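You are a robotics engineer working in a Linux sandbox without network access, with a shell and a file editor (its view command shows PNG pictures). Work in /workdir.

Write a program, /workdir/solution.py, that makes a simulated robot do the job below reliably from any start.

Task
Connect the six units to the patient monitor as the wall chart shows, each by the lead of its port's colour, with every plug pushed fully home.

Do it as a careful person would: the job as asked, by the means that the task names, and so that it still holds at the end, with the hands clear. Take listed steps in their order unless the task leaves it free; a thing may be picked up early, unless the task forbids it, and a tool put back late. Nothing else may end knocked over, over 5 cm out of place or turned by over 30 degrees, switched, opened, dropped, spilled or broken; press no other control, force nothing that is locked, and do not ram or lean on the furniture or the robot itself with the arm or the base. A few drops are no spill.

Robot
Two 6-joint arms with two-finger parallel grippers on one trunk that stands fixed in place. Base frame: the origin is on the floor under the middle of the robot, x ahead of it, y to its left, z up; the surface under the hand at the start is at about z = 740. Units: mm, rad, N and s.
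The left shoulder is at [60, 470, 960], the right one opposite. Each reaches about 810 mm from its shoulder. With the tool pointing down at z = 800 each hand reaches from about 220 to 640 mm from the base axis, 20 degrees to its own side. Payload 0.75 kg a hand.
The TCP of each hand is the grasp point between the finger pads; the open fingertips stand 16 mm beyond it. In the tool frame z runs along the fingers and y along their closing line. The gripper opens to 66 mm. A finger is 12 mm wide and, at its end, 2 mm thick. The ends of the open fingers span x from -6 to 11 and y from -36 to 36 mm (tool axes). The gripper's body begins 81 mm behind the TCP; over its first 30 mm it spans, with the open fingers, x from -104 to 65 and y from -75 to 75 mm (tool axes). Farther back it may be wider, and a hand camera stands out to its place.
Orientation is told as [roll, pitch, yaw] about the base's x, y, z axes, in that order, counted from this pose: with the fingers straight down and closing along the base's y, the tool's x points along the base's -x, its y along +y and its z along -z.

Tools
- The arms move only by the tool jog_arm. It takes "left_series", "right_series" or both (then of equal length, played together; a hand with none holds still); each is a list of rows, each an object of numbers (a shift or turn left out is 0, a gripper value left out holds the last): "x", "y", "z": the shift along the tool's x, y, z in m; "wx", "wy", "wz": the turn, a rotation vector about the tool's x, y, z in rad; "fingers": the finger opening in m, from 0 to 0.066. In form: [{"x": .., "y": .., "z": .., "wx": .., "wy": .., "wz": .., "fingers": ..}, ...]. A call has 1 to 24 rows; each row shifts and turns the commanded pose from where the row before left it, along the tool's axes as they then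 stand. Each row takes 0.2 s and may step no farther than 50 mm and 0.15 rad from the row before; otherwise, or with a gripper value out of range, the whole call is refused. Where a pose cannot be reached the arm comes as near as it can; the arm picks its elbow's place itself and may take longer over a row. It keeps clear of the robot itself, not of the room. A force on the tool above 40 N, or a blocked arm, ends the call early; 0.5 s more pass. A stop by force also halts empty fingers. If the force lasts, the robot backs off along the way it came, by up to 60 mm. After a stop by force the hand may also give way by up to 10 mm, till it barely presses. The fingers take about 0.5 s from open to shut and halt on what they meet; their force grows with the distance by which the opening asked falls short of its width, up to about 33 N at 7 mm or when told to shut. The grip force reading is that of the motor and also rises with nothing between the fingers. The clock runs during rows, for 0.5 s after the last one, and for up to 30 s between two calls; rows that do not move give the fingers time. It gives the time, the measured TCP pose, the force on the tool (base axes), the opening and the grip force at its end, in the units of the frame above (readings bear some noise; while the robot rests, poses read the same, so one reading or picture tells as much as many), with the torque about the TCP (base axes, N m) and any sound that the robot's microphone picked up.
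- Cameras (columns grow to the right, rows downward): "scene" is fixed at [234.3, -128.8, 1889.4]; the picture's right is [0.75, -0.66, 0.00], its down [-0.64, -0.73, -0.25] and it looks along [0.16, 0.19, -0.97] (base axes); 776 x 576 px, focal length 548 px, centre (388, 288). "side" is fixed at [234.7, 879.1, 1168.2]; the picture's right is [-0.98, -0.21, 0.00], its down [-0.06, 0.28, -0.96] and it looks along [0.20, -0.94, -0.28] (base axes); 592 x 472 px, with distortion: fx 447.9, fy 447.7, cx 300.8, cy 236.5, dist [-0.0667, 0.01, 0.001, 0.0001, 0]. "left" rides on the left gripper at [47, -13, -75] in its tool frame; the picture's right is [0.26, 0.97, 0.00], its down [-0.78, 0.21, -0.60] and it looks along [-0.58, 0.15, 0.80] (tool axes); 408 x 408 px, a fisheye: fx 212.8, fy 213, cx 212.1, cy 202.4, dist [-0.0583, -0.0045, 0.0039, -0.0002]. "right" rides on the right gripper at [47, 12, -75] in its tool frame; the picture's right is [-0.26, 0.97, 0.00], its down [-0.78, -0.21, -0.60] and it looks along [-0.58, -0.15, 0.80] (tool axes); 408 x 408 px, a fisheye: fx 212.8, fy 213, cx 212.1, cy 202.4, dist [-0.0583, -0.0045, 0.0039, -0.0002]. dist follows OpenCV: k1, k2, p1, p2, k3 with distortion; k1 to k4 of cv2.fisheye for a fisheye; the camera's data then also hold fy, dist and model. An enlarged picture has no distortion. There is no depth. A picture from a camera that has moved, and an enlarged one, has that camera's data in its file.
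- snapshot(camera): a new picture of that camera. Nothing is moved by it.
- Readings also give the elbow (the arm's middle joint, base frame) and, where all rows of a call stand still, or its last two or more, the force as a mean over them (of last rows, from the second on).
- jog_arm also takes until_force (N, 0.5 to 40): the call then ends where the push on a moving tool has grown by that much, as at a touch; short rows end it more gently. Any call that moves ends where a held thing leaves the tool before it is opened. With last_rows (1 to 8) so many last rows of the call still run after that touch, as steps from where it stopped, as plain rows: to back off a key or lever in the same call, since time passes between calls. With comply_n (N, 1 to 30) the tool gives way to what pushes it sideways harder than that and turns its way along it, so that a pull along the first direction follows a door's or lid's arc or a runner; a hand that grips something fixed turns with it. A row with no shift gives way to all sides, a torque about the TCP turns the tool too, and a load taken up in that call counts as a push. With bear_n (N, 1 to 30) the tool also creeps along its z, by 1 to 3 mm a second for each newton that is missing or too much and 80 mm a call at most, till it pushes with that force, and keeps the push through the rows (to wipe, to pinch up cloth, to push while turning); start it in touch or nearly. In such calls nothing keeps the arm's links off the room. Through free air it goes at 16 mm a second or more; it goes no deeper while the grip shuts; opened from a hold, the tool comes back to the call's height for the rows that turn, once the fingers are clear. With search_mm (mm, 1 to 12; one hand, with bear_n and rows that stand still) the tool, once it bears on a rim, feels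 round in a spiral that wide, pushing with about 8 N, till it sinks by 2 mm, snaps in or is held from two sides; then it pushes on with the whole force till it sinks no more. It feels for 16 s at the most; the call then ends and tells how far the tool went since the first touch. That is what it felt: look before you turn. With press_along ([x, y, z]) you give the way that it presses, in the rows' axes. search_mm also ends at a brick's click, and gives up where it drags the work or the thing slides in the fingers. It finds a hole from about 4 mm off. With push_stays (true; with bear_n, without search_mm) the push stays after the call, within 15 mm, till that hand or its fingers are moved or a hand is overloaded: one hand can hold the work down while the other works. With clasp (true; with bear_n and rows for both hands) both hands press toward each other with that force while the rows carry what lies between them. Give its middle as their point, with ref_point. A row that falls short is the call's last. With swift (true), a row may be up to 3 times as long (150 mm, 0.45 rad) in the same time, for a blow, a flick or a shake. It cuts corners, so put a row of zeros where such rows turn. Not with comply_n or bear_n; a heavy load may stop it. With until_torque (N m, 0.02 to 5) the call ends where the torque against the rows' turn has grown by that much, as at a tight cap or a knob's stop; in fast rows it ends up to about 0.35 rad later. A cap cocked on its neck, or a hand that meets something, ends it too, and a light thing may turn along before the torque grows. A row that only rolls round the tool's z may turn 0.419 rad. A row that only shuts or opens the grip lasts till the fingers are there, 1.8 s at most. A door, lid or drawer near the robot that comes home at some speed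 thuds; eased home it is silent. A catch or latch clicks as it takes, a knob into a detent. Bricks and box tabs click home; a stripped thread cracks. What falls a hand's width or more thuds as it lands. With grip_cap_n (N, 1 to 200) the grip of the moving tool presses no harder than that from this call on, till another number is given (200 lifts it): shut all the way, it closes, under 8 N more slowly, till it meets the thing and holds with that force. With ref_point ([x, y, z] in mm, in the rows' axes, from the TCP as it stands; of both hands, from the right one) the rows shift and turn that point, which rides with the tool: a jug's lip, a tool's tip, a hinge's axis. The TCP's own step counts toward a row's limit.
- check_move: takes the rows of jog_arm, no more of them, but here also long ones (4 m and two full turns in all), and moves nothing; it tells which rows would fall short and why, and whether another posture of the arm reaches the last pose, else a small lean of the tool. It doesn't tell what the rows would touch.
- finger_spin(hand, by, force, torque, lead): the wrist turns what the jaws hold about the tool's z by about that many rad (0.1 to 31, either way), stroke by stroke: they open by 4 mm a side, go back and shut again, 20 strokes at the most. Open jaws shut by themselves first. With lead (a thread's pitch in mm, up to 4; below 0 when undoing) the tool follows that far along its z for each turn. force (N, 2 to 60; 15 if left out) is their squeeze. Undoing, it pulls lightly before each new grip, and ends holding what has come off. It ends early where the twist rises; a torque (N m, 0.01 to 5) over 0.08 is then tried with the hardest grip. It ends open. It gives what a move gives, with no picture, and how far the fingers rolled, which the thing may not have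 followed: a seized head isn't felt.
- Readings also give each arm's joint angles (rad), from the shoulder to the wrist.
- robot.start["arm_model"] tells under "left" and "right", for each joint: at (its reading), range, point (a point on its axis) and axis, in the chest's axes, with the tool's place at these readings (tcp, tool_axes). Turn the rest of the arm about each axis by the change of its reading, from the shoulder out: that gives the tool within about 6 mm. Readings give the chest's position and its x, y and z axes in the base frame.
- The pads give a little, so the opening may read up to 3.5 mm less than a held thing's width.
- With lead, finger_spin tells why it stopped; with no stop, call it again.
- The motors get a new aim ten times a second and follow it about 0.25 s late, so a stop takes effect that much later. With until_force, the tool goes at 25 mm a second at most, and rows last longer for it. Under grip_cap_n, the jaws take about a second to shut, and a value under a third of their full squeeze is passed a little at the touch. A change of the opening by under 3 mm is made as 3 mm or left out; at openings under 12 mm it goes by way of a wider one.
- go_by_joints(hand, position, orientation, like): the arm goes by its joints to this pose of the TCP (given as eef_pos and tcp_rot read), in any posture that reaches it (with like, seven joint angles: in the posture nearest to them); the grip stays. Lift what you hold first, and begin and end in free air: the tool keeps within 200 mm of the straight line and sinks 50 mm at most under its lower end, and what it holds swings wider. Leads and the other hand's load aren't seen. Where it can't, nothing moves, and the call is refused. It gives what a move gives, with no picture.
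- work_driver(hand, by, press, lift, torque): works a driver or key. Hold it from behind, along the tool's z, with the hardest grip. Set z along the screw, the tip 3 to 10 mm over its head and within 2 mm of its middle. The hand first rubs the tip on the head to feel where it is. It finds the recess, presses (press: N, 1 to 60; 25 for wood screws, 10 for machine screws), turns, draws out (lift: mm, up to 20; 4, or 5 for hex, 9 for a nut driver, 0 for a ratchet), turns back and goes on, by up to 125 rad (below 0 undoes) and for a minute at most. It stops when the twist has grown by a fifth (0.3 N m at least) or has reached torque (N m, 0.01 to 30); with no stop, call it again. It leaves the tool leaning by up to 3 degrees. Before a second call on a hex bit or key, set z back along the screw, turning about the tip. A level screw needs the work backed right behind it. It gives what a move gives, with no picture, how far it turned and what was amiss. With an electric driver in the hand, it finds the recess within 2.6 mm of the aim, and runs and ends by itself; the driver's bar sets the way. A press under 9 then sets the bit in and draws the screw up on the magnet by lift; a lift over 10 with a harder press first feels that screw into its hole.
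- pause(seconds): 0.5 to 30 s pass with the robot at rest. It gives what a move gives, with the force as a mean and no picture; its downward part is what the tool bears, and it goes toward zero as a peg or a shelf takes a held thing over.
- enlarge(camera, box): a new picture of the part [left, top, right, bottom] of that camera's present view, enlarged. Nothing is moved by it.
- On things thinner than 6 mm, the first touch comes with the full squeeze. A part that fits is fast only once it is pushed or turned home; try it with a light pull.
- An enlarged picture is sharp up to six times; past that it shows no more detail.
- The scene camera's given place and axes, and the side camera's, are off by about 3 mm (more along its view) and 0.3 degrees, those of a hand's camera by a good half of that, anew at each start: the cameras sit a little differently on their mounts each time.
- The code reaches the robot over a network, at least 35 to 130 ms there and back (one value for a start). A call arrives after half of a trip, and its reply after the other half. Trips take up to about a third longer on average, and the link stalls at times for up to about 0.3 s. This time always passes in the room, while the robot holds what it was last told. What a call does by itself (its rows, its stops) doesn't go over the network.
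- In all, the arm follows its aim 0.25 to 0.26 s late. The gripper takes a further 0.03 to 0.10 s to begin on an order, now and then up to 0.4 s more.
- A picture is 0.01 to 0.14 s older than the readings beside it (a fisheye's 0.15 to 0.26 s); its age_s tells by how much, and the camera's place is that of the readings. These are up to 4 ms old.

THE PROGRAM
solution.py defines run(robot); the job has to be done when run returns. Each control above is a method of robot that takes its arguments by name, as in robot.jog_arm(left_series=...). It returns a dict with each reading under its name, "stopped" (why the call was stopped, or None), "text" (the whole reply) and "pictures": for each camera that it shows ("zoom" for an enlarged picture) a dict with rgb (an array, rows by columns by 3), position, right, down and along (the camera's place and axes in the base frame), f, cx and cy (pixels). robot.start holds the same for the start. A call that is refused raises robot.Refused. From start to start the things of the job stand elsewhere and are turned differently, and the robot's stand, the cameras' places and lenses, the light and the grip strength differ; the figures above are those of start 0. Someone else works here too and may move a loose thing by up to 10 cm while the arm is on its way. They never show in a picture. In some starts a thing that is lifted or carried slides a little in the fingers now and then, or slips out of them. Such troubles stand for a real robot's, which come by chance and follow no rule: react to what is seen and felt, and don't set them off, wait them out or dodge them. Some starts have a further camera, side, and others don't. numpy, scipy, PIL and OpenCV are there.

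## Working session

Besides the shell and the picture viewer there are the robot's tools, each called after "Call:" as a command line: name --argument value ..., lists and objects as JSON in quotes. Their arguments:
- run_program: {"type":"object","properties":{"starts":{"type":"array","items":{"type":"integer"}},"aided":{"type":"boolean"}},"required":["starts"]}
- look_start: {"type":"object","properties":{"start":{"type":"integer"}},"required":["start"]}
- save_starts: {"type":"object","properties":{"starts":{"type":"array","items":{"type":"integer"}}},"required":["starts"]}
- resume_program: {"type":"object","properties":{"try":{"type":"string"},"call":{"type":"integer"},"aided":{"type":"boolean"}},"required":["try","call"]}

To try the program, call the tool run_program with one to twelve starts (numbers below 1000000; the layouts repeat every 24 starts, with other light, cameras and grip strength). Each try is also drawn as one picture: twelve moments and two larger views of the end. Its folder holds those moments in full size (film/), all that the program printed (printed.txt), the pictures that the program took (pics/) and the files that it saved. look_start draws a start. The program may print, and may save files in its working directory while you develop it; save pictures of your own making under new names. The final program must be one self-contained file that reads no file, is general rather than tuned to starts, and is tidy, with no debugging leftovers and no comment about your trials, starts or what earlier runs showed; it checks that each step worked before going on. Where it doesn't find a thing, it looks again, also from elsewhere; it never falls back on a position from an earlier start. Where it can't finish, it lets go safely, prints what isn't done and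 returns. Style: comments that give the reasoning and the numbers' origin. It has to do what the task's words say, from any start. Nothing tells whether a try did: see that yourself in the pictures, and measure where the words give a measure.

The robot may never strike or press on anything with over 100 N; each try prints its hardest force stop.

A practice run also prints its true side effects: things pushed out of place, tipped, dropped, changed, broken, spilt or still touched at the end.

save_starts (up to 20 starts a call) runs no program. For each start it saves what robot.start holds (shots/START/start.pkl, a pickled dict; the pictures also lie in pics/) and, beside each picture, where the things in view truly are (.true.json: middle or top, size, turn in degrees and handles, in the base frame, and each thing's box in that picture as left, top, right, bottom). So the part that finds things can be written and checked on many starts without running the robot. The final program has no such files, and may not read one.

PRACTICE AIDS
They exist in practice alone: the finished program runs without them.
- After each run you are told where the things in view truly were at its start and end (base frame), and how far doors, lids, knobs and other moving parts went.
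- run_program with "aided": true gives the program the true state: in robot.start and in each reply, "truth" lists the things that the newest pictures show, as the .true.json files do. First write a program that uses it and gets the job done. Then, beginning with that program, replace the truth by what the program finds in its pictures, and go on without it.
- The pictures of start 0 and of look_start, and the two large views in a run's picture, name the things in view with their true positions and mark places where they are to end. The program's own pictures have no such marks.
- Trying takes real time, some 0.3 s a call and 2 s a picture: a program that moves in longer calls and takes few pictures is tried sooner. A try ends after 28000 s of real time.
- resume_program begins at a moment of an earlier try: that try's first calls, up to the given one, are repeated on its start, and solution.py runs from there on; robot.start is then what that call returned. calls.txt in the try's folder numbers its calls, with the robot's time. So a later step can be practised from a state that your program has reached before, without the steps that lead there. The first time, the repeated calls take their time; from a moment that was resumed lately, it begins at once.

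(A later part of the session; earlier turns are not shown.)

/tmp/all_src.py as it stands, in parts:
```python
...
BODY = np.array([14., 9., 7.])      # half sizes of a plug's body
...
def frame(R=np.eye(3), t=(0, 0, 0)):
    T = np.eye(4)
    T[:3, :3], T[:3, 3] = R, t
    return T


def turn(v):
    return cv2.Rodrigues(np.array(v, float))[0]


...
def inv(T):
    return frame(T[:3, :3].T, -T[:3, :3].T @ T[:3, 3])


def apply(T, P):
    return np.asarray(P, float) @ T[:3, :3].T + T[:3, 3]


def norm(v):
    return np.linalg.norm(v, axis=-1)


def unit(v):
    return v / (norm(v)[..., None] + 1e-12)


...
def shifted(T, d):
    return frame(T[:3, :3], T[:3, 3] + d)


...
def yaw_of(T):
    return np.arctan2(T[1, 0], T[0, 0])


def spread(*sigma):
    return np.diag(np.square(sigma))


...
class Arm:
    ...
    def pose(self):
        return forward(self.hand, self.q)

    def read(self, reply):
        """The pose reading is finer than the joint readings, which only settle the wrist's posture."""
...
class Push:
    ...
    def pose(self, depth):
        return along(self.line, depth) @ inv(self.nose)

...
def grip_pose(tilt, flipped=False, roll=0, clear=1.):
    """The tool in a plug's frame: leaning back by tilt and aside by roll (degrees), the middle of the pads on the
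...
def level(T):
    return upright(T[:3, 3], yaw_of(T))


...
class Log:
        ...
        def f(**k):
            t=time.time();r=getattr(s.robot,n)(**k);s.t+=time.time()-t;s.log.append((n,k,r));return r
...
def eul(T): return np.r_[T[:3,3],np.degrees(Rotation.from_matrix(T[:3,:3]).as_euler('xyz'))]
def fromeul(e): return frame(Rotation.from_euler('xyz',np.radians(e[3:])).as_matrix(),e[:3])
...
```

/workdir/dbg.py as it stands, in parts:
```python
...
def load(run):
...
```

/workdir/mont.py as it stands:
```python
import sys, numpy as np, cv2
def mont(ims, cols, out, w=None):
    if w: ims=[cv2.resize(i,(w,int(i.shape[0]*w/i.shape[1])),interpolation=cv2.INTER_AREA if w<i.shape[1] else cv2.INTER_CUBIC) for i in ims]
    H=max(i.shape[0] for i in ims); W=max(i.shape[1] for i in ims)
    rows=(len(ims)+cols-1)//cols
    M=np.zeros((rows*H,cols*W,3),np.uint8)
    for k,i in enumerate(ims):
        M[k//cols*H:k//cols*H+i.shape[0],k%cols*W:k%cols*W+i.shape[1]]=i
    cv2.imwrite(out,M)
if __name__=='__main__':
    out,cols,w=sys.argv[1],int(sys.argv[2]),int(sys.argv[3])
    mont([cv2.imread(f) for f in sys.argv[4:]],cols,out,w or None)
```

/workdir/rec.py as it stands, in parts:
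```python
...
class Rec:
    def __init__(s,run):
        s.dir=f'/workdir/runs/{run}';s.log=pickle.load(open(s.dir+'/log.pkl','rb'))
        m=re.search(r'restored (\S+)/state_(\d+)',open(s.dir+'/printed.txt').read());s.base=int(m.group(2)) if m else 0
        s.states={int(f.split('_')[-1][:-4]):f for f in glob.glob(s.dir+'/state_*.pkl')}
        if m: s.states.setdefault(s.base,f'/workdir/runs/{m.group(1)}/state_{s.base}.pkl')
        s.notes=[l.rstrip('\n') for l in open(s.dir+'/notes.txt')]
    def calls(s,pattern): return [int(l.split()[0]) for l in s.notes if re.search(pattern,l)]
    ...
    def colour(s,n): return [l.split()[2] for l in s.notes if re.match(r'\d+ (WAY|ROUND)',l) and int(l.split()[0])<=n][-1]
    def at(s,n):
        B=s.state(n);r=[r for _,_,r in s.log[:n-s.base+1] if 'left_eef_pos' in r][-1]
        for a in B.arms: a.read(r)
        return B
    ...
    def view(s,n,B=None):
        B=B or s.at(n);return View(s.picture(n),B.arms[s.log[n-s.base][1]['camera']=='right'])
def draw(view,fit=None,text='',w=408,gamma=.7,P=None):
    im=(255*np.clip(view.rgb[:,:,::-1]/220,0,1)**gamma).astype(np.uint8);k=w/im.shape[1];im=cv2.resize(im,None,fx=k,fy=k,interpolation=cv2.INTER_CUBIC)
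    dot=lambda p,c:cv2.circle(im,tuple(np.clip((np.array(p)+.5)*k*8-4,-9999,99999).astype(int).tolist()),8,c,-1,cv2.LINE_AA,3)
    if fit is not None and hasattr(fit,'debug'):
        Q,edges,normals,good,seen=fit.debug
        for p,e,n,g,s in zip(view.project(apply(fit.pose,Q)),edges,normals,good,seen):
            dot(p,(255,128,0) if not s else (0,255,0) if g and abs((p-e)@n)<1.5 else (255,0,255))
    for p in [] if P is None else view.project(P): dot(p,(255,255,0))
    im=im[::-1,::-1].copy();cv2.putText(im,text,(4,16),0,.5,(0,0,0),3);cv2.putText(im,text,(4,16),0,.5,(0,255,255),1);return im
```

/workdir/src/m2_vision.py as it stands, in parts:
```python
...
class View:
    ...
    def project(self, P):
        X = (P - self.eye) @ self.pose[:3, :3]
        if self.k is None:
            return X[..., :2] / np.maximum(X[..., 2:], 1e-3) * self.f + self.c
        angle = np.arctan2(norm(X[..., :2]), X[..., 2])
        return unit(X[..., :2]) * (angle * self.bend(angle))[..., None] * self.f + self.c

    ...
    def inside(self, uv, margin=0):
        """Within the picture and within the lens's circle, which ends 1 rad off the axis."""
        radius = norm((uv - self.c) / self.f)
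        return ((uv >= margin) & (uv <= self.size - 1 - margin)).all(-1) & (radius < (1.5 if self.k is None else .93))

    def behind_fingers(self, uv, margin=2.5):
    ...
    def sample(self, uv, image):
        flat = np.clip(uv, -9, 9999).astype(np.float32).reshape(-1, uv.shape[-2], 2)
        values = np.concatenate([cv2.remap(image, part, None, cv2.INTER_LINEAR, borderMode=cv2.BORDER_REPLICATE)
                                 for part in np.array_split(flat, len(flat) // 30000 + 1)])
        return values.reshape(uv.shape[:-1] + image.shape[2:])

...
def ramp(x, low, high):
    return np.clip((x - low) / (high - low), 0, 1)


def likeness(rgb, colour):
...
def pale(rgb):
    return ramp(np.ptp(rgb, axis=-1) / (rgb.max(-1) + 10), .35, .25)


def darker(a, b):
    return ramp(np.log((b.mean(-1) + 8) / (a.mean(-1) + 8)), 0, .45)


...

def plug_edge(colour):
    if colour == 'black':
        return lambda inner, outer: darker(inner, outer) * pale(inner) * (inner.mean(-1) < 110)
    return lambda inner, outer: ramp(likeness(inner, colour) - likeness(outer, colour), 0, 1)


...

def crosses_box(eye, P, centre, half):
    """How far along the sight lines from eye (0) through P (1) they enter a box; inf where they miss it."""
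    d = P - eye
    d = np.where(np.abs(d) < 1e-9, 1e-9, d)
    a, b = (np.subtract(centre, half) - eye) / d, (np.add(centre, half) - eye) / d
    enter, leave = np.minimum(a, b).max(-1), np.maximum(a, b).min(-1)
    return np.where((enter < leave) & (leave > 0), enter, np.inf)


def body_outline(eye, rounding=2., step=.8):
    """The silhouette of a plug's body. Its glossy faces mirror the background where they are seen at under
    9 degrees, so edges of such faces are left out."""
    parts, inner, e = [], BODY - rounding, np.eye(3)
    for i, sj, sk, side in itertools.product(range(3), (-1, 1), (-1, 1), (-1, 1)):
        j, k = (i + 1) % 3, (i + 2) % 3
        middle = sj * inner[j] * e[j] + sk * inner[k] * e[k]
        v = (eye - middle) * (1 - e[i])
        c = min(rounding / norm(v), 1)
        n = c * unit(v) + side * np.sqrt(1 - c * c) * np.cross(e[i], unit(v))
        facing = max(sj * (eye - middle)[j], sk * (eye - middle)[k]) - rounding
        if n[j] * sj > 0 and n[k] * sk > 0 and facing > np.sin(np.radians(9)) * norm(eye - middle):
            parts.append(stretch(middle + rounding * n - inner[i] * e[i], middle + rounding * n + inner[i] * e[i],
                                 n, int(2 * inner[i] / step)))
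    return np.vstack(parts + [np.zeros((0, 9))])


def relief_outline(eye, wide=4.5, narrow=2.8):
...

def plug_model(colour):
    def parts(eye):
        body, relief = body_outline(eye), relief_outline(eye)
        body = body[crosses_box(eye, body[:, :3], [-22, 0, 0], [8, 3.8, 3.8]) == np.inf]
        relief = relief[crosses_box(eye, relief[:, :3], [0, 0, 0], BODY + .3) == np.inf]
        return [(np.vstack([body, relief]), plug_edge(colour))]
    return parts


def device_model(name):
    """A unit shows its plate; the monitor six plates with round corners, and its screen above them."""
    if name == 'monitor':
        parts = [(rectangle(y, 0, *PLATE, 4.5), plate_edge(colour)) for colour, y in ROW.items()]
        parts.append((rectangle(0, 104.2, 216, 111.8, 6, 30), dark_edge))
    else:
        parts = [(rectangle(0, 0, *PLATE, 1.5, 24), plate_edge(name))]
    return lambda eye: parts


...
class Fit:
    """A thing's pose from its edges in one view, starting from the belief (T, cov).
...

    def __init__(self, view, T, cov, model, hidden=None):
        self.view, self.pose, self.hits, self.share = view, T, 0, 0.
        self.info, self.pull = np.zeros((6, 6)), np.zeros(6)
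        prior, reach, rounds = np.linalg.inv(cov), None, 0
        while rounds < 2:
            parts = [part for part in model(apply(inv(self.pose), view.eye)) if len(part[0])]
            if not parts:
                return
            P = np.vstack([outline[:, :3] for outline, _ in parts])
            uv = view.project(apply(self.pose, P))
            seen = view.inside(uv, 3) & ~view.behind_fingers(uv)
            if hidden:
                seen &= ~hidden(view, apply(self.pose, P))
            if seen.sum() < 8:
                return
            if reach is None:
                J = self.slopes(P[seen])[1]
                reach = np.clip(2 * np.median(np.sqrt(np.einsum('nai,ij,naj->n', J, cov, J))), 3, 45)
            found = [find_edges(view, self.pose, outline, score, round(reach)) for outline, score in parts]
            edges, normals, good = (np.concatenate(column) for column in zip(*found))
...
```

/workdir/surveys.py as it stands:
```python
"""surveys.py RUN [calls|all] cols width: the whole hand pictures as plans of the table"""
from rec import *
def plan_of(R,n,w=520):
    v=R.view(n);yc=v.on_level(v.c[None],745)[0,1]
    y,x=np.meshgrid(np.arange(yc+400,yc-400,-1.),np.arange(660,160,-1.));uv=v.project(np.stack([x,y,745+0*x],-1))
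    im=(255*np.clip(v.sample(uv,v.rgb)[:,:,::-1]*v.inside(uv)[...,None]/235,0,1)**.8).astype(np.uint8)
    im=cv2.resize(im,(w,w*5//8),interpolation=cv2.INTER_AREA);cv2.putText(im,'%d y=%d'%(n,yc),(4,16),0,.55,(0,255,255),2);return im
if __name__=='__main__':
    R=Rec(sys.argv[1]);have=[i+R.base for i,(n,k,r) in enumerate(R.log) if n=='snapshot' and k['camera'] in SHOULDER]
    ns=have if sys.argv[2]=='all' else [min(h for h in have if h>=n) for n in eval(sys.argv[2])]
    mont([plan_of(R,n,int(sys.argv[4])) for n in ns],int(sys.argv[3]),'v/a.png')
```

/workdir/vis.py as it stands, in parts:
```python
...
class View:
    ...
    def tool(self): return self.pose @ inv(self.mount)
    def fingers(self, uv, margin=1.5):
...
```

View /workdir/v/a.png

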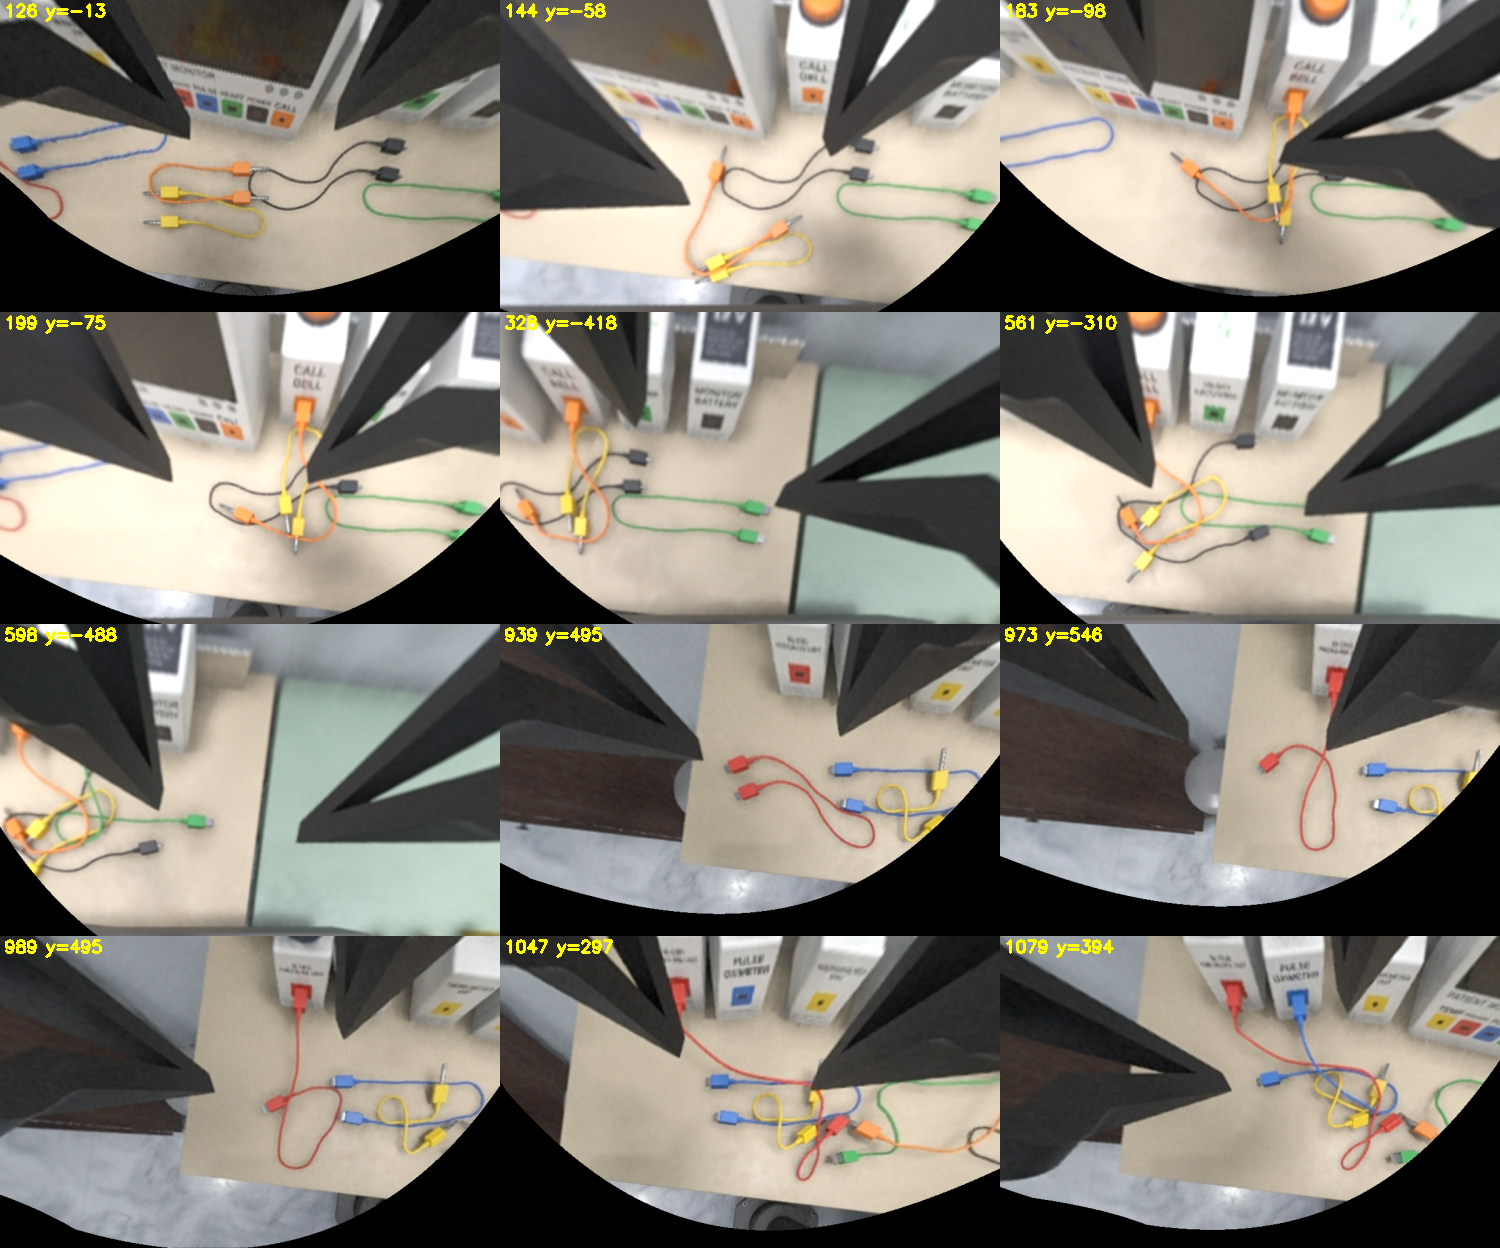

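```bash
cd /workdir && export OMP_NUM_THREADS=1
grep "push\|HOME" runs/030_start1/notes.txt | awk '$1>950' | cut -c1-110
python3 - <<'E'
import re
s=open('src/m2_vision.py').read()
s=s.replace('''def plug_edge(colour):
    if colour == 'black':
        return lambda inner, outer: darker(inner, outer) * pale(inner) * (inner.mean(-1) < 110)
    return lambda inner, outer: ramp(likeness(inner, colour) - likeness(outer, colour), 0, 1)
''','''def black_edge(inner, outer):
    """A black plug is mostly darker than its background, but its glossy top is lighter than screen and fingers."""
    contrast = ramp(norm(np.log((inner + 8) / (outer + 8))), .12, .6)
    return np.maximum(darker(inner, outer), .6 * contrast) * pale(inner) * ramp(inner.mean(-1), 150, 110)


def plug_edge(colour):
    if colour == 'black':
        return black_edge
    return lambda inner, outer: ramp(likeness(inner, colour) - likeness(outer, colour), 0, 1)
''')
s=s.replace('''def body_outline(eye, rounding=2., step=.8):
    """The silhouette of a plug's body. Its glossy faces mirror the background where they are seen at under
    9 degrees, so edges of such faces are left out."""
''','''def body_outline(eye, grazing, rounding=2., step=.8):
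    """The silhouette of a plug's body, without the edges of faces that are seen at under grazing rad."""
''').replace("facing > np.sin(np.radians(9)) * norm(eye - middle)","facing > grazing * norm(eye - middle)")
s=s.replace('''def plug_model(colour):
    def parts(eye):
        body, relief = body_outline(eye), relief_outline(eye)
        body = body[crosses_box(eye, body[:, :3], [-22, 0, 0], [8, 3.8, 3.8]) == np.inf]
        relief = relief[crosses_box(eye, relief[:, :3], [0, 0, 0], BODY + .3) == np.inf]
        return [(np.vstack([body, relief]), plug_edge(colour))]
    return parts
''','''def plug_outline(eye, grazing):
    body, relief = body_outline(eye, grazing), relief_outline(eye)
    body = body[crosses_box(eye, body[:, :3], [-22, 0, 0], [8, 3.8, 3.8]) == np.inf]
    return np.vstack([body, relief[crosses_box(eye, relief[:, :3], [0, 0, 0], BODY + .3) == np.inf]])


def plug_model(colour):
    """Glossy faces mirror the background where they are seen at under 9 degrees, which shifts their edges."""
    return lambda eye: [(plug_outline(eye, .156), plug_edge(colour))]
''')
s=s.replace('''            seen = view.inside(uv, 3) & ~view.behind_fingers(uv)
''','''            seen = view.inside(uv, 3) & (held | ~view.behind_fingers(uv))
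''').replace("def __init__(self, view, T, cov, model, hidden=None):","def __init__(self, view, T, cov, model, hidden=None, held=False):")
s+='''

def match_plug(view, colour, poses, shifts, tolerance):
    """Tries a plug's whole silhouette in each pose with each shift; gives the best poses first.

    An edge counts within tolerance mm. How well each place shows one is tabled for 16 directions beforehand.
    """
    middle = poses[0][:3, 3]
    gap = max(2., tolerance * view.f[0] / norm(view.eye - middle))
    count = int(2 * (norm(shifts).max() + 30) / tolerance)
    grid = view.project(middle) + gap / 2 * np.stack(np.meshgrid(*[np.arange(-count, count + 1)] * 2), -1)
    smooth, angles = cv2.GaussianBlur(view.rgb, None, gap / 4), np.arange(16) * np.pi / 8
    table = np.array([plug_edge(colour)(view.sample(grid - step, smooth), view.sample(grid + step, smooth))
                      for step in gap * np.c_[np.cos(angles), np.sin(angles)]], np.float32)
    centres = np.float32((view.project(middle + shifts) - grid[0, 0]) * 2 / gap + .5)
    scales = np.float32(norm(view.eye - middle) / norm(view.eye - middle - shifts))
    ranked = []
    for T in poses:
        outline = plug_outline(apply(inv(T), view.eye), -1)[::2]
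        uv, ahead, out = (view.project(apply(T, outline[:, :3] + d)) for d in (0, outline[:, 3:6], outline[:, 6:]))
        normal = (ahead - uv)[:, ::-1] * [1, -1]
        normal *= np.sign((normal * (out - uv)).sum(1))[:, None]
        cells = centres[:, None] + scales[:, None, None] * np.float32((uv - view.project(middle)) * 2 / gap)
        u, v = np.clip(cells, 0, 2 * count).astype(int).transpose(2, 0, 1)
        direction = np.round(np.arctan2(normal[:, 1], normal[:, 0]) * 8 / np.pi).astype(int)
        scores = (table[direction, v, u] - .3) @ norm(normal)  # long edges count more, missing ones against
        ranked.append((scores.max(), shifted(T, shifts[scores.argmax()])))
    return [T for _, T in sorted(ranked, key=lambda pair: -pair[0])]


def lattice(*axes):
    return np.array(list(itertools.product(*axes)), float)


def fit_loose(view, colour, guess, hidden):
    """A loose plug near a guess. Most lie flat, but a twisted cable rolls its plug, and may hold it in the air."""
    fit = Fit(view, guess, spread(2.5, 2.5, 1.5, .05, .05, .1), plug_model(colour), hidden)
    if fit.share > .93:
        return fit
    poses = [frame(Rotation.from_euler('xyz', angles + [0, 0, yaw_of(guess)]).as_matrix(), guess[:3, 3])
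             for angles in np.radians(lattice(range(-75, 91, 15), range(-20, 21, 10), range(-21, 22, 7)))]
    sight = view.eye - guess[:3, 3]
    shifts = lattice(np.r_[-9:10:1.5], np.r_[-9:10:1.5], (0, 9, 18)) @ [*view.pose[:3, :2].T, sight / sight[2]]
    fits = [Fit(view, T, spread(1.5, 1.5, 3, .1, .1, .06), plug_model(colour), hidden)
            for T in match_plug(view, colour, poses, shifts, 1.3)[:6]]
    return max([fit] + fits, key=lambda other: other.share + .06 * (other is fit))


def fit_held(view, colour, held):
    """A held plug: it may have slid along the pads, and the cable's pull pitches it between them."""
    T, pads = view.tool @ held, view.tool[:3, 1]
    poses = [frame(turn(angle * pads) @ T[:3, :3], T[:3, 3]) for angle in np.radians(np.r_[-44:45:2])]
    shifts = lattice(np.r_[-12:13:1.5], (-.5, 0, .5), np.r_[-9:9.1:.5]) @ [T[:3, 0], pads, np.cross(T[:3, 0], pads)]
    fits = [Fit(view, T, spread(1.5, .5, .7, .025, .035, .01), plug_model(colour), held=True)
            for T in match_plug(view, colour, poses, shifts, .5)[:3]]
    return max(fits, key=lambda fit: fit.hits)
'''
open('src/m2_vision.py','w').write(s)
E
cat > t16.py <<'E'
from rec import *
import time
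R=Rec('030_start1');ims=[]
ns=R.calls('in hand')
for n in [156,210,339,355,387,419,573,711,754,816,841,951,1001,1058,1106,242]:
    v=R.view(n);G=grip_pose(25 if n==951 else 45);t=time.time();f=fit_held(v,R.colour(n),inv(G))
    print(n,R.colour(n),f.hits,'%.2f'%f.share,eul(G@inv(v.tool)@f.pose).round(1),v.opening,'%.1fs'%(time.time()-t))
    ims.append(draw(v,f,'%d %s'%(n,R.colour(n)),330))
mont(ims,4,'v/a.png')
E
python3 t16.py
```

```text
959    push 4 2 [ 1.2  0.2 -0.7  0.2  0.1 -0. ] [-9. -1.  1.] 1.00 16.8
960    push 4 2 [ 3.6  0.  -0.7  0.2  0.4 -0.1] [-14.   0.   4.] 1.00 16.8
961    push 4 2 [ 4.8  0.1 -0.8  0.2  0.5 -0.1] [-16.  -0.   7.] 1.00 16.8
962    push 1.5 5 [ 4.7  0.  -0.8  0.1  0.7 -0.1] [-17.   0.   4.] 1.00 16.8
963    push 1.5 8 [ 5.  -0.  -0.8  0.1  0.6 -0.1] [-18.   0.   5.] 1.00 16.8
964    push 1.5 11 [ 5.2  0.1 -0.7  0.2  0.6 -0.1] [-18.  -1.   4.] 1.00 16.8
965    push 1.5 14 [ 6.  -0.  -0.7  0.4  0.5  0. ] [-23.   0.   1.] 1.00 16.8
966    push 1.5 17 [ 7.1  0.1 -0.9  0.4  0.7  0. ] [-22.  -0.  -1.] 1.00 16.8
967    push 1.5 20 [10.4  0.3  0.5  0.4 -0.   0. ] [-21.  -1.   1.] 1.00 16.8 heard: snap
968    push 1.5 20 [10.4  0.1 -1.1  0.2  0.3  0.2] [-32.   1.   3.] 1.00 16.8
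968 HOME red red 20 [10.4  0.1 -1.1]
1066    push 4 2 [ 0.9 -0.7 -0.3  0.2  0.3 -0.1] [-8.  4.  4.] 1.00 16.8
1067    push 4 2 [ 3.  -0.5 -0.8  0.2  0.4  0. ] [-14.   6.   7.] 1.00 16.8
1068    push 4 2 [ 4.  -0.2 -0.5  0.2  0.4  0.1] [-17.   6.   9.] 1.00 16.8
1069    push 1.5 5 [ 4.5 -0.3 -0.6 -0.3  0.3  0.4] [-14.   4.   7.] 1.00 16.8
1070    push 1.5 8 [ 5.4 -0.4 -0.8 -0.4  0.3  0.3] [-16.   3.   6.] 1.00 16.8
1071    push 1.5 11 [ 6.3 -0.6 -0.7  0.1  0.4 -0.2] [-22.   8.   6.] 1.00 16.8
1072    push 1.5 14 [ 6.3 -0.6 -0.7 -0.1  0.4  0. ] [-24.   7.   8.] 1.00 16.8
1073    push 1.5 17 [ 7.6 -1.5 -0.5 -0.4  0.5 -0.2] [-23.   8.   4.] 1.00 16.8 heard: snap
1074    push 1.5 17 [ 8.9 -1.3 -0.3 -0.4  0.5 -0.3] [-21.   7.   2.] 1.00 16.8
1074 HOME blue blue 17 [ 8.9 -1.3 -0.3]
156 orange 65 1.00 [ 0.3  0.7  2.7  0.7 -1.7  0.6] 17.5 0.3s
210 orange 60 0.92 [ 0.6  0.4 -0.5  0.  -0.2  0.6] 16.8 0.3s
339 black 60 0.95 [ 1.8 -0.2  7.2  2.8 -3.5 -0.3] 17.0 0.5s
355 black 56 0.86 [ 2.8 -0.6  6.8  1.5 -5.4 -0.1] 16.8 0.5s
387 black 50 0.75 [ 2.4 -0.5  6.9  0.9 -8.5 -0.1] 16.8 0.5s
419 black 49 0.68 [  2.7  -0.5   6.8  -0.1 -15.3   0.2] 16.8 0.5s
573 green 64 1.00 [ 1.1  0.3  0.6 -0.   0.1 -0.2] 16.8 0.3s
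711 yellow 52 0.78 [-5.7 -0.3  2.9  0.7 -6.  -0.4] 16.8 0.3s
754 yellow 72 1.00 [  2.5   0.3   2.6  -0.4 -14.2  -0.5] 16.8 0.3s
816 yellow 72 0.92 [  1.5   0.3   2.4  -0.3 -25.8  -0.2] 16.8 0.3s
841 yellow 29 0.45 [ 6.7  0.7  3.2  0.2 -4.1 -0. ] 16.8 0.3s
951 red 68 0.89 [ 1.   0.5 -0.4 -0.2 -1.3  1.1] 16.8 0.3s
1001 red 40 0.62 [ 1.3  0.7  0.4  0.  -1.8  1.1] 16.8 0.3s
1058 blue 56 0.85 [ 1.1  0.6  0.3  0.2 -3.9  0.4] 16.8 0.3s
1106 blue 38 0.58 [ 0.7  0.8  0.4 -0.1 -1.1  0.6] 16.8 0.3s
242 orange 60 0.92 [ 1.9  0.4 -1.3  0.2  0.9  1.2] 16.8 0.3s
```

View /workdir/v/a.png

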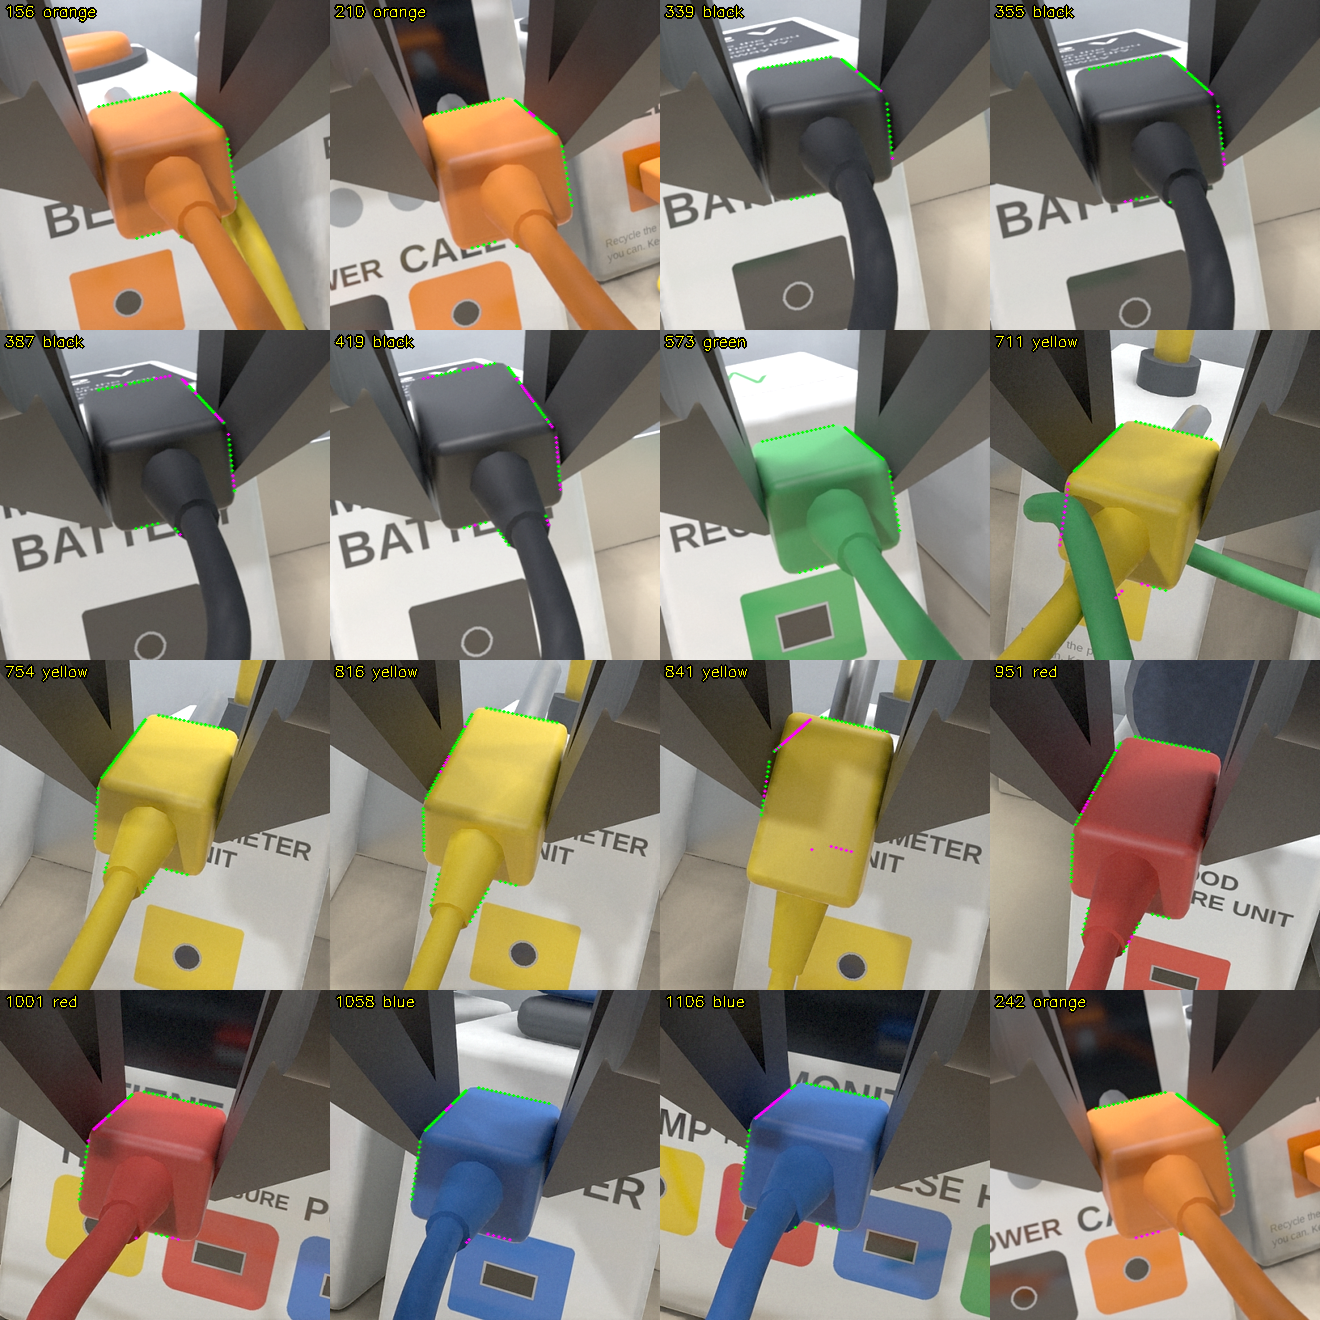

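```bash
cd /workdir && export OMP_NUM_THREADS=1 && python3 - <<'E'
s=open('src/m2_vision.py').read()
s=s.replace('''def black_edge(inner, outer):
    """A black plug is mostly darker than its background, but its glossy top is lighter than screen and fingers."""
    contrast = ramp(norm(np.log((inner + 8) / (outer + 8))), .12, .6)
    return np.maximum(darker(inner, outer), .6 * contrast) * pale(inner) * ramp(inner.mean(-1), 150, 110)


def plug_edge(colour):
    if colour == 'black':
        return black_edge
    return lambda inner, outer: ramp(likeness(inner, colour) - likeness(outer, colour), 0, 1)
''','''def plug_edge(colour, faint=False):
    """With faint, any step in brightness counts in part: a held plug is seen against plates of its own colour and
    pads that mirror it, and a black one's glossy top is lighter than the screen."""
    def score(inner, outer):
        step = .6 * ramp(norm(np.log((inner + 20) / (outer + 20))), .05, .25) if faint else 0
        if colour == 'black':
            clear = np.maximum(darker(inner, outer), 1 - pale(outer))
            return np.maximum(clear, step) * pale(inner) * ramp(inner.mean(-1), 150, 110)
        own = likeness(inner, colour)
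        return np.maximum(own - likeness(outer, colour), step * own)
    return score
''')
s=s.replace('''    return np.vstack(parts + [np.zeros((0, 9))])
''','''    for corner in itertools.product((-1, 1), repeat=3):
        ring = circle(inner * corner, unit(eye - inner * corner), rounding, step)
        parts.append(ring[(ring[:, 6:] * corner > 0).all(1)])
    return np.vstack(parts)
''')
s=s.replace('''def crosses_box(''','''def circle(middle, axis, radius, step):
    angles, across = np.arange(0, 2 * np.pi, step / radius)[:, None], unit(np.cross(axis, [.1, 1, .2]))
    out = np.cos(angles) * across + np.sin(angles) * np.cross(axis, across)
    return np.hstack([middle + radius * out, np.cross(axis, out), out])


def crosses_box(''')
a=s.index('def plug_outline');b=s.index('def device_model')
s=s[:a]+'''def plug_model(colour, held=False, grazing=.156):
    """Glossy faces mirror the background where they are seen at under 9 degrees, which shifts their edges.
    A held plug is seen from behind, so its cone lies before the body, and is near enough to show against it."""
    def parts(eye):
        body, relief = body_outline(eye, grazing), relief_outline(eye)
        body = body[crosses_box(eye, body[:, :3], [-22, 0, 0], [8, 3.5, 3.5]) == np.inf]
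        if held:
            foot = circle([-BODY[0], 0, 0], [1, 0, 0], 4.5, .8)
            relief = np.vstack([relief[::2], foot[foot[:, 6:] @ unit(eye * [0, 1, 1]) > 0]])
        else:
            relief = relief[crosses_box(eye, relief[:, :3], [0, 0, 0], BODY + .3) == np.inf]
        return [(np.vstack([body, relief]), plug_edge(colour, held))]
    return parts


'''+s[b:]
s=s.replace("def match_plug(view, colour, poses, shifts, tolerance):","def match_plug(view, model, poses, shifts, tolerance):")
s=s.replace("    middle = poses[0][:3, 3]\n","    middle, score = poses[0][:3, 3], model(view.eye)[0][1]\n").replace("np.array([plug_edge(colour)(view.sample(grid","np.array([score(view.sample(grid")
s=s.replace("outline = plug_outline(apply(inv(T), view.eye), -1)[::2]","outline = model(apply(inv(T), view.eye))[0][0][::2]")
s=s.replace("match_plug(view, colour, poses, shifts, 1.3)","match_plug(view, plug_model(colour, grazing=-1), poses, shifts, 1.3)")
s=s.replace("match_plug(view, colour, poses, shifts, .5)","match_plug(view, plug_model(colour, True, -1), poses, shifts, .5)").replace("plug_model(colour), held=True)","plug_model(colour, True), held=True)")
s=s.replace("np.r_[-44:45:2]","np.r_[-60:61:2]")
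open('src/m2_vision.py','w').write(s)
E
python3 t16.py
```

```text
156 orange 109 0.99 [ 0.6  0.6  2.5  0.7 -2.   0.6] 17.5 0.4s
210 orange 104 0.95 [ 1.   0.2 -0.6  0.  -0.5  0.4] 16.8 0.4s
339 black 98 0.89 [ 0.8  0.1  7.5  3.3 -3.  -0.8] 17.0 0.8s
355 black 92 0.84 [ 0.6  0.   7.3  1.9 -4.7 -0.7] 16.8 0.8s
387 black 87 0.79 [ 0.7  0.   7.4  0.5 -7.1 -0.3] 16.8 0.8s
419 black 101 0.90 [  0.1   0.    7.6   0.4 -12.5  -0.2] 16.8 0.8s
573 green 106 0.95 [ 1.3  0.2  0.5  0.1 -0.1 -0.3] 16.8 0.4s
711 yellow 90 0.82 [-2.9  0.6  1.9  0.4 -8.3 -1.8] 16.8 0.4s
754 yellow 111 0.99 [  2.8   0.4   2.5  -0.5 -14.7  -0.6] 16.8 0.4s
816 yellow 111 0.98 [  2.    0.4   2.2  -0.6 -26.8  -0.4] 16.8 0.4s
841 yellow 82 0.87 [  2.    1.   -0.9  -2.8 -59.4   3.6] 16.8 0.4s
951 red 107 0.95 [ 0.4  0.3  0.1 -0.3 -0.1  1. ] 16.8 0.4s
1001 red 99 0.89 [-0.3  0.3  1.  -0.3 -0.6  1.6] 16.8 0.4s
1058 blue 109 0.99 [ 0.7  0.5  0.3  0.1 -4.4  0.6] 16.8 0.4s
1106 blue 100 0.91 [-0.7  0.4  0.9 -0.1 -0.1  0.9] 16.8 0.4s
242 orange 103 0.94 [ 2.6  0.1 -1.5  0.4  0.5  1. ] 16.8 0.4s
```

View /workdir/v/a.png

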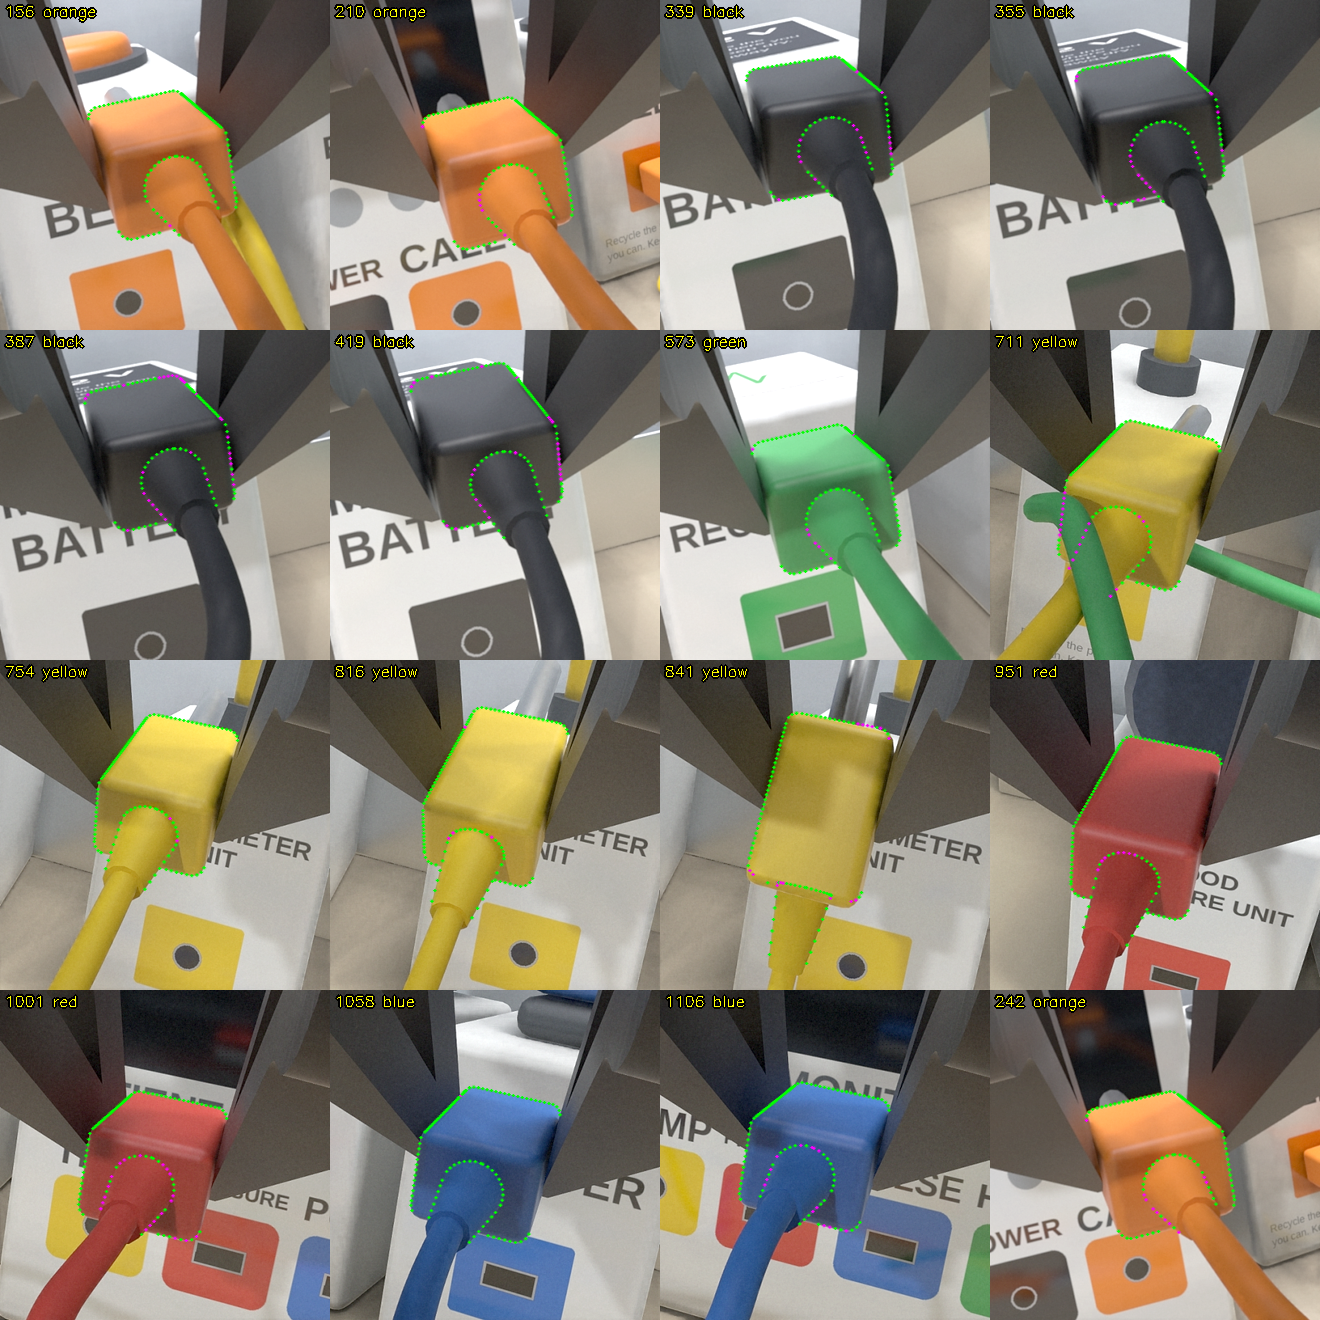

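```bash
cd /workdir && export OMP_NUM_THREADS=1 && cat > t18.py <<'E'
from rec import *
import time
R=Rec('030_start1');ims=[]
for n in [497,500,619,622,722,724,875,877,913,915,1012,1014,1165,1168,702,542]:
    line=[l for l in R.notes if int(l.split()[0])<=n and ' fits ' in l][-1];n=int(line.split()[0]);col=line.split()[2]
    B=R.at(n);v=R.view(n,B);e=eval(line[line.index('['):]);t=time.time();g=level(fromeul(e[0][2]));g[2,3]=B.table+7;f=fit_loose(v,col,g,B.off_table)
    print(n,col,e[0][:2],f.hits,'%.2f'%f.share,eul(f.pose).round(1),'%.1fs'%(time.time()-t))
    im=draw(v,f,'',1224);c=1223-3*v.project(f.pose[:3,3]);r=3*36*v.f[0]/norm(v.eye-f.pose[:3,3])
    im=cv2.resize(cv2.getRectSubPix(im,(int(2*r),)*2,tuple(c.tolist())),(300,300),interpolation=cv2.INTER_AREA);cv2.putText(im,str(n),(4,16),0,.5,(255,0,0),2);ims.append(im)
mont(ims,4,'v/a.png')
E
sed -i 's/tolist()),8,c,-1/tolist()),int(8*max(1,k*.7)),c,-1/' rec.py; python3 t18.py
```

```text
497 black (61, '0.86') 103 0.97 [ 305.2 -322.6  753.4   12.7    4.9  -66.2] 1.2s
500 black (40, '0.53') 107 0.84 [ 306.1 -322.4  750.8   14.8    8.1  -65.5] 1.2s
619 green (86, '0.83') 92 0.96 [ 255.7  -75.3  745.9    3.4    2.1 -179.2] 0.0s
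622 green (38, '0.46') 135 1.00 [ 255.8  -75.3  751.6  -56.5    3.5 -177.1] 1.1s
722 yellow (82, '0.72') 146 1.00 [333.3 163.  748.1 -10.6  -2.8 -65.4] 0.0s
724 yellow (32, '0.43') 129 1.00 [333.  161.8 750.7  49.8  -0.2 -64.5] 1.1s
875 yellow (77, '0.91') 139 0.97 [409.2 198.5 752.4 -70.1 -24.8   8.2] 1.0s
877 yellow (20, '0.17') 129 1.00 [339.1 202.8 750.4  45.1  -0.8 -53.8] 1.1s
913 yellow (71, '0.83') 149 0.98 [410.1 198.  749.4 -19.6 -22.6   8. ] 1.0s
915 yellow (25, '0.21') 142 1.00 [408.4 198.8 754.1 -20.8 -22.7   7.8] 1.1s
1012 red (82, '0.71') 123 0.95 [356.9 163.8 748.3 -10.3  -2.8 -43.9] 0.0s
1014 red (25, '0.21') 132 1.00 [356.7 162.8 750.6 -23.9  -3.4 -43.5] 1.1s
1165 blue (56, '0.77') 84 1.00 [374.  329.  745.9  92.8   0.1   4.9] 1.1s
1168 blue (59, '0.76') 87 1.00 [373.7 328.8 748.6 -86.   -0.    4.7] 1.1s
702 yellow (57, '0.72') 75 0.80 [ 269.4  -34.3  748.     3.4    6.8 -131.3] 1.1s
542 black (36, '0.61') 46 0.67 [ 175.2 -508.6  768.8  -65.5  -20.9   83.5] 1.2s
```

View /workdir/v/a.png

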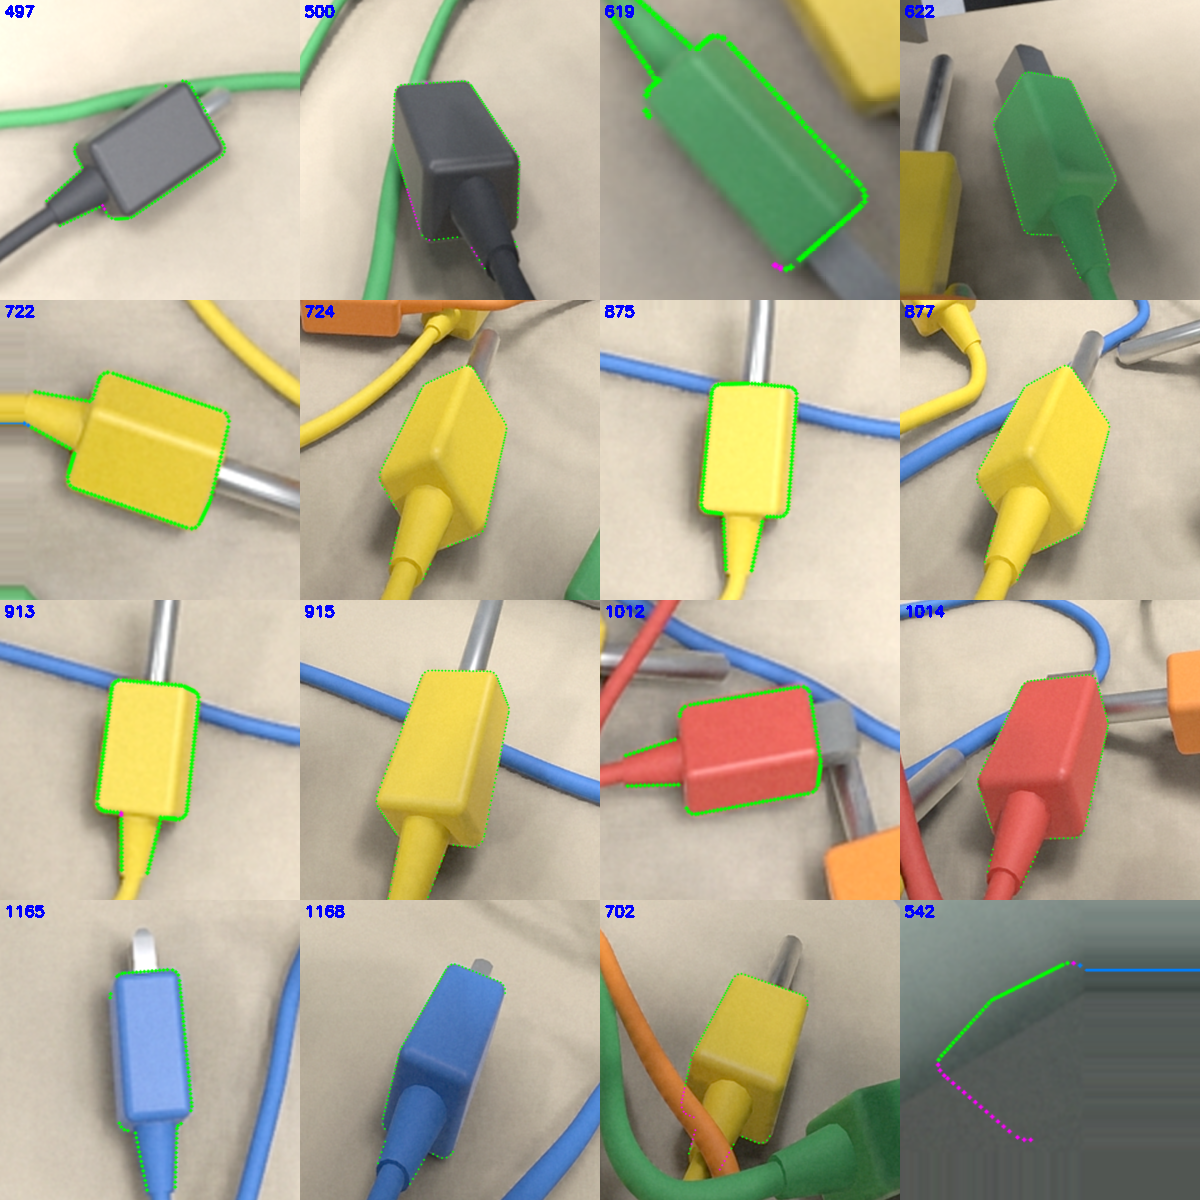

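```bash
cd /workdir && export OMP_NUM_THREADS=1
python3 - <<'E'
import json,glob,numpy as np
out=[]
for s in range(24):
    d={}
    for f in glob.glob(f'shots/{s}/pics/*.true.json'):
        j=json.load(open(f));j=j if isinstance(j,list) else j.get('things',j)
        for t in j: d[t['name']]=t
    if s==0: print(list(d.values())[0],list(d))
    P=[(t.get('middle') or t.get('centre') or t.get('top'),n) for n,t in d.items() if 'plug' in n]
    out.append((s,sorted((round(p[0]),round(p[1])) for p,n in P)[0],max(round(p[2]) for p,n in P)))
print(out)
E
```

```text
{'name': 'red lead', 'centre': [367.0, 210.0, 743.0], 'corners': [[369.0, 319.0, 747.0], [318.0, 136.0, 742.0], [395.0, 139.0, 742.0], [414.0, 313.0, 747.0]], 'top_z': 747.0, 'box': [161, 96, 251, 162]} ['red lead', 'red plug', 'blue lead', 'blue plug', 'yellow lead', 'yellow plug', 'orange lead', 'orange plug', 'green lead', 'green plug', 'black lead']
[(0, (325, -248), 747), (1, (343, -425), 747), (2, (262, 246), 747), (3, (258, -367), 747), (4, (251, -438), 747), (5, (327, -462), 747), (6, (310, 89), 747), (7, (370, 339), 747), (8, (308, 492), 747), (9, (256, 213), 747), (10, (329, -145), 747), (11, (256, 299), 747), (12, (262, 308), 747), (13, (308, 249), 747), (14, (294, 390), 747), (15, (341, -229), 747), (16, (309, 35), 747), (17, (318, -140), 747), (18, (342, 76), 747), (19, (350, 144), 747), (20, (330, -7), 747), (21, (292, 267), 747), (22, (290, 401), 747), (23, (323, 489), 747)]
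```

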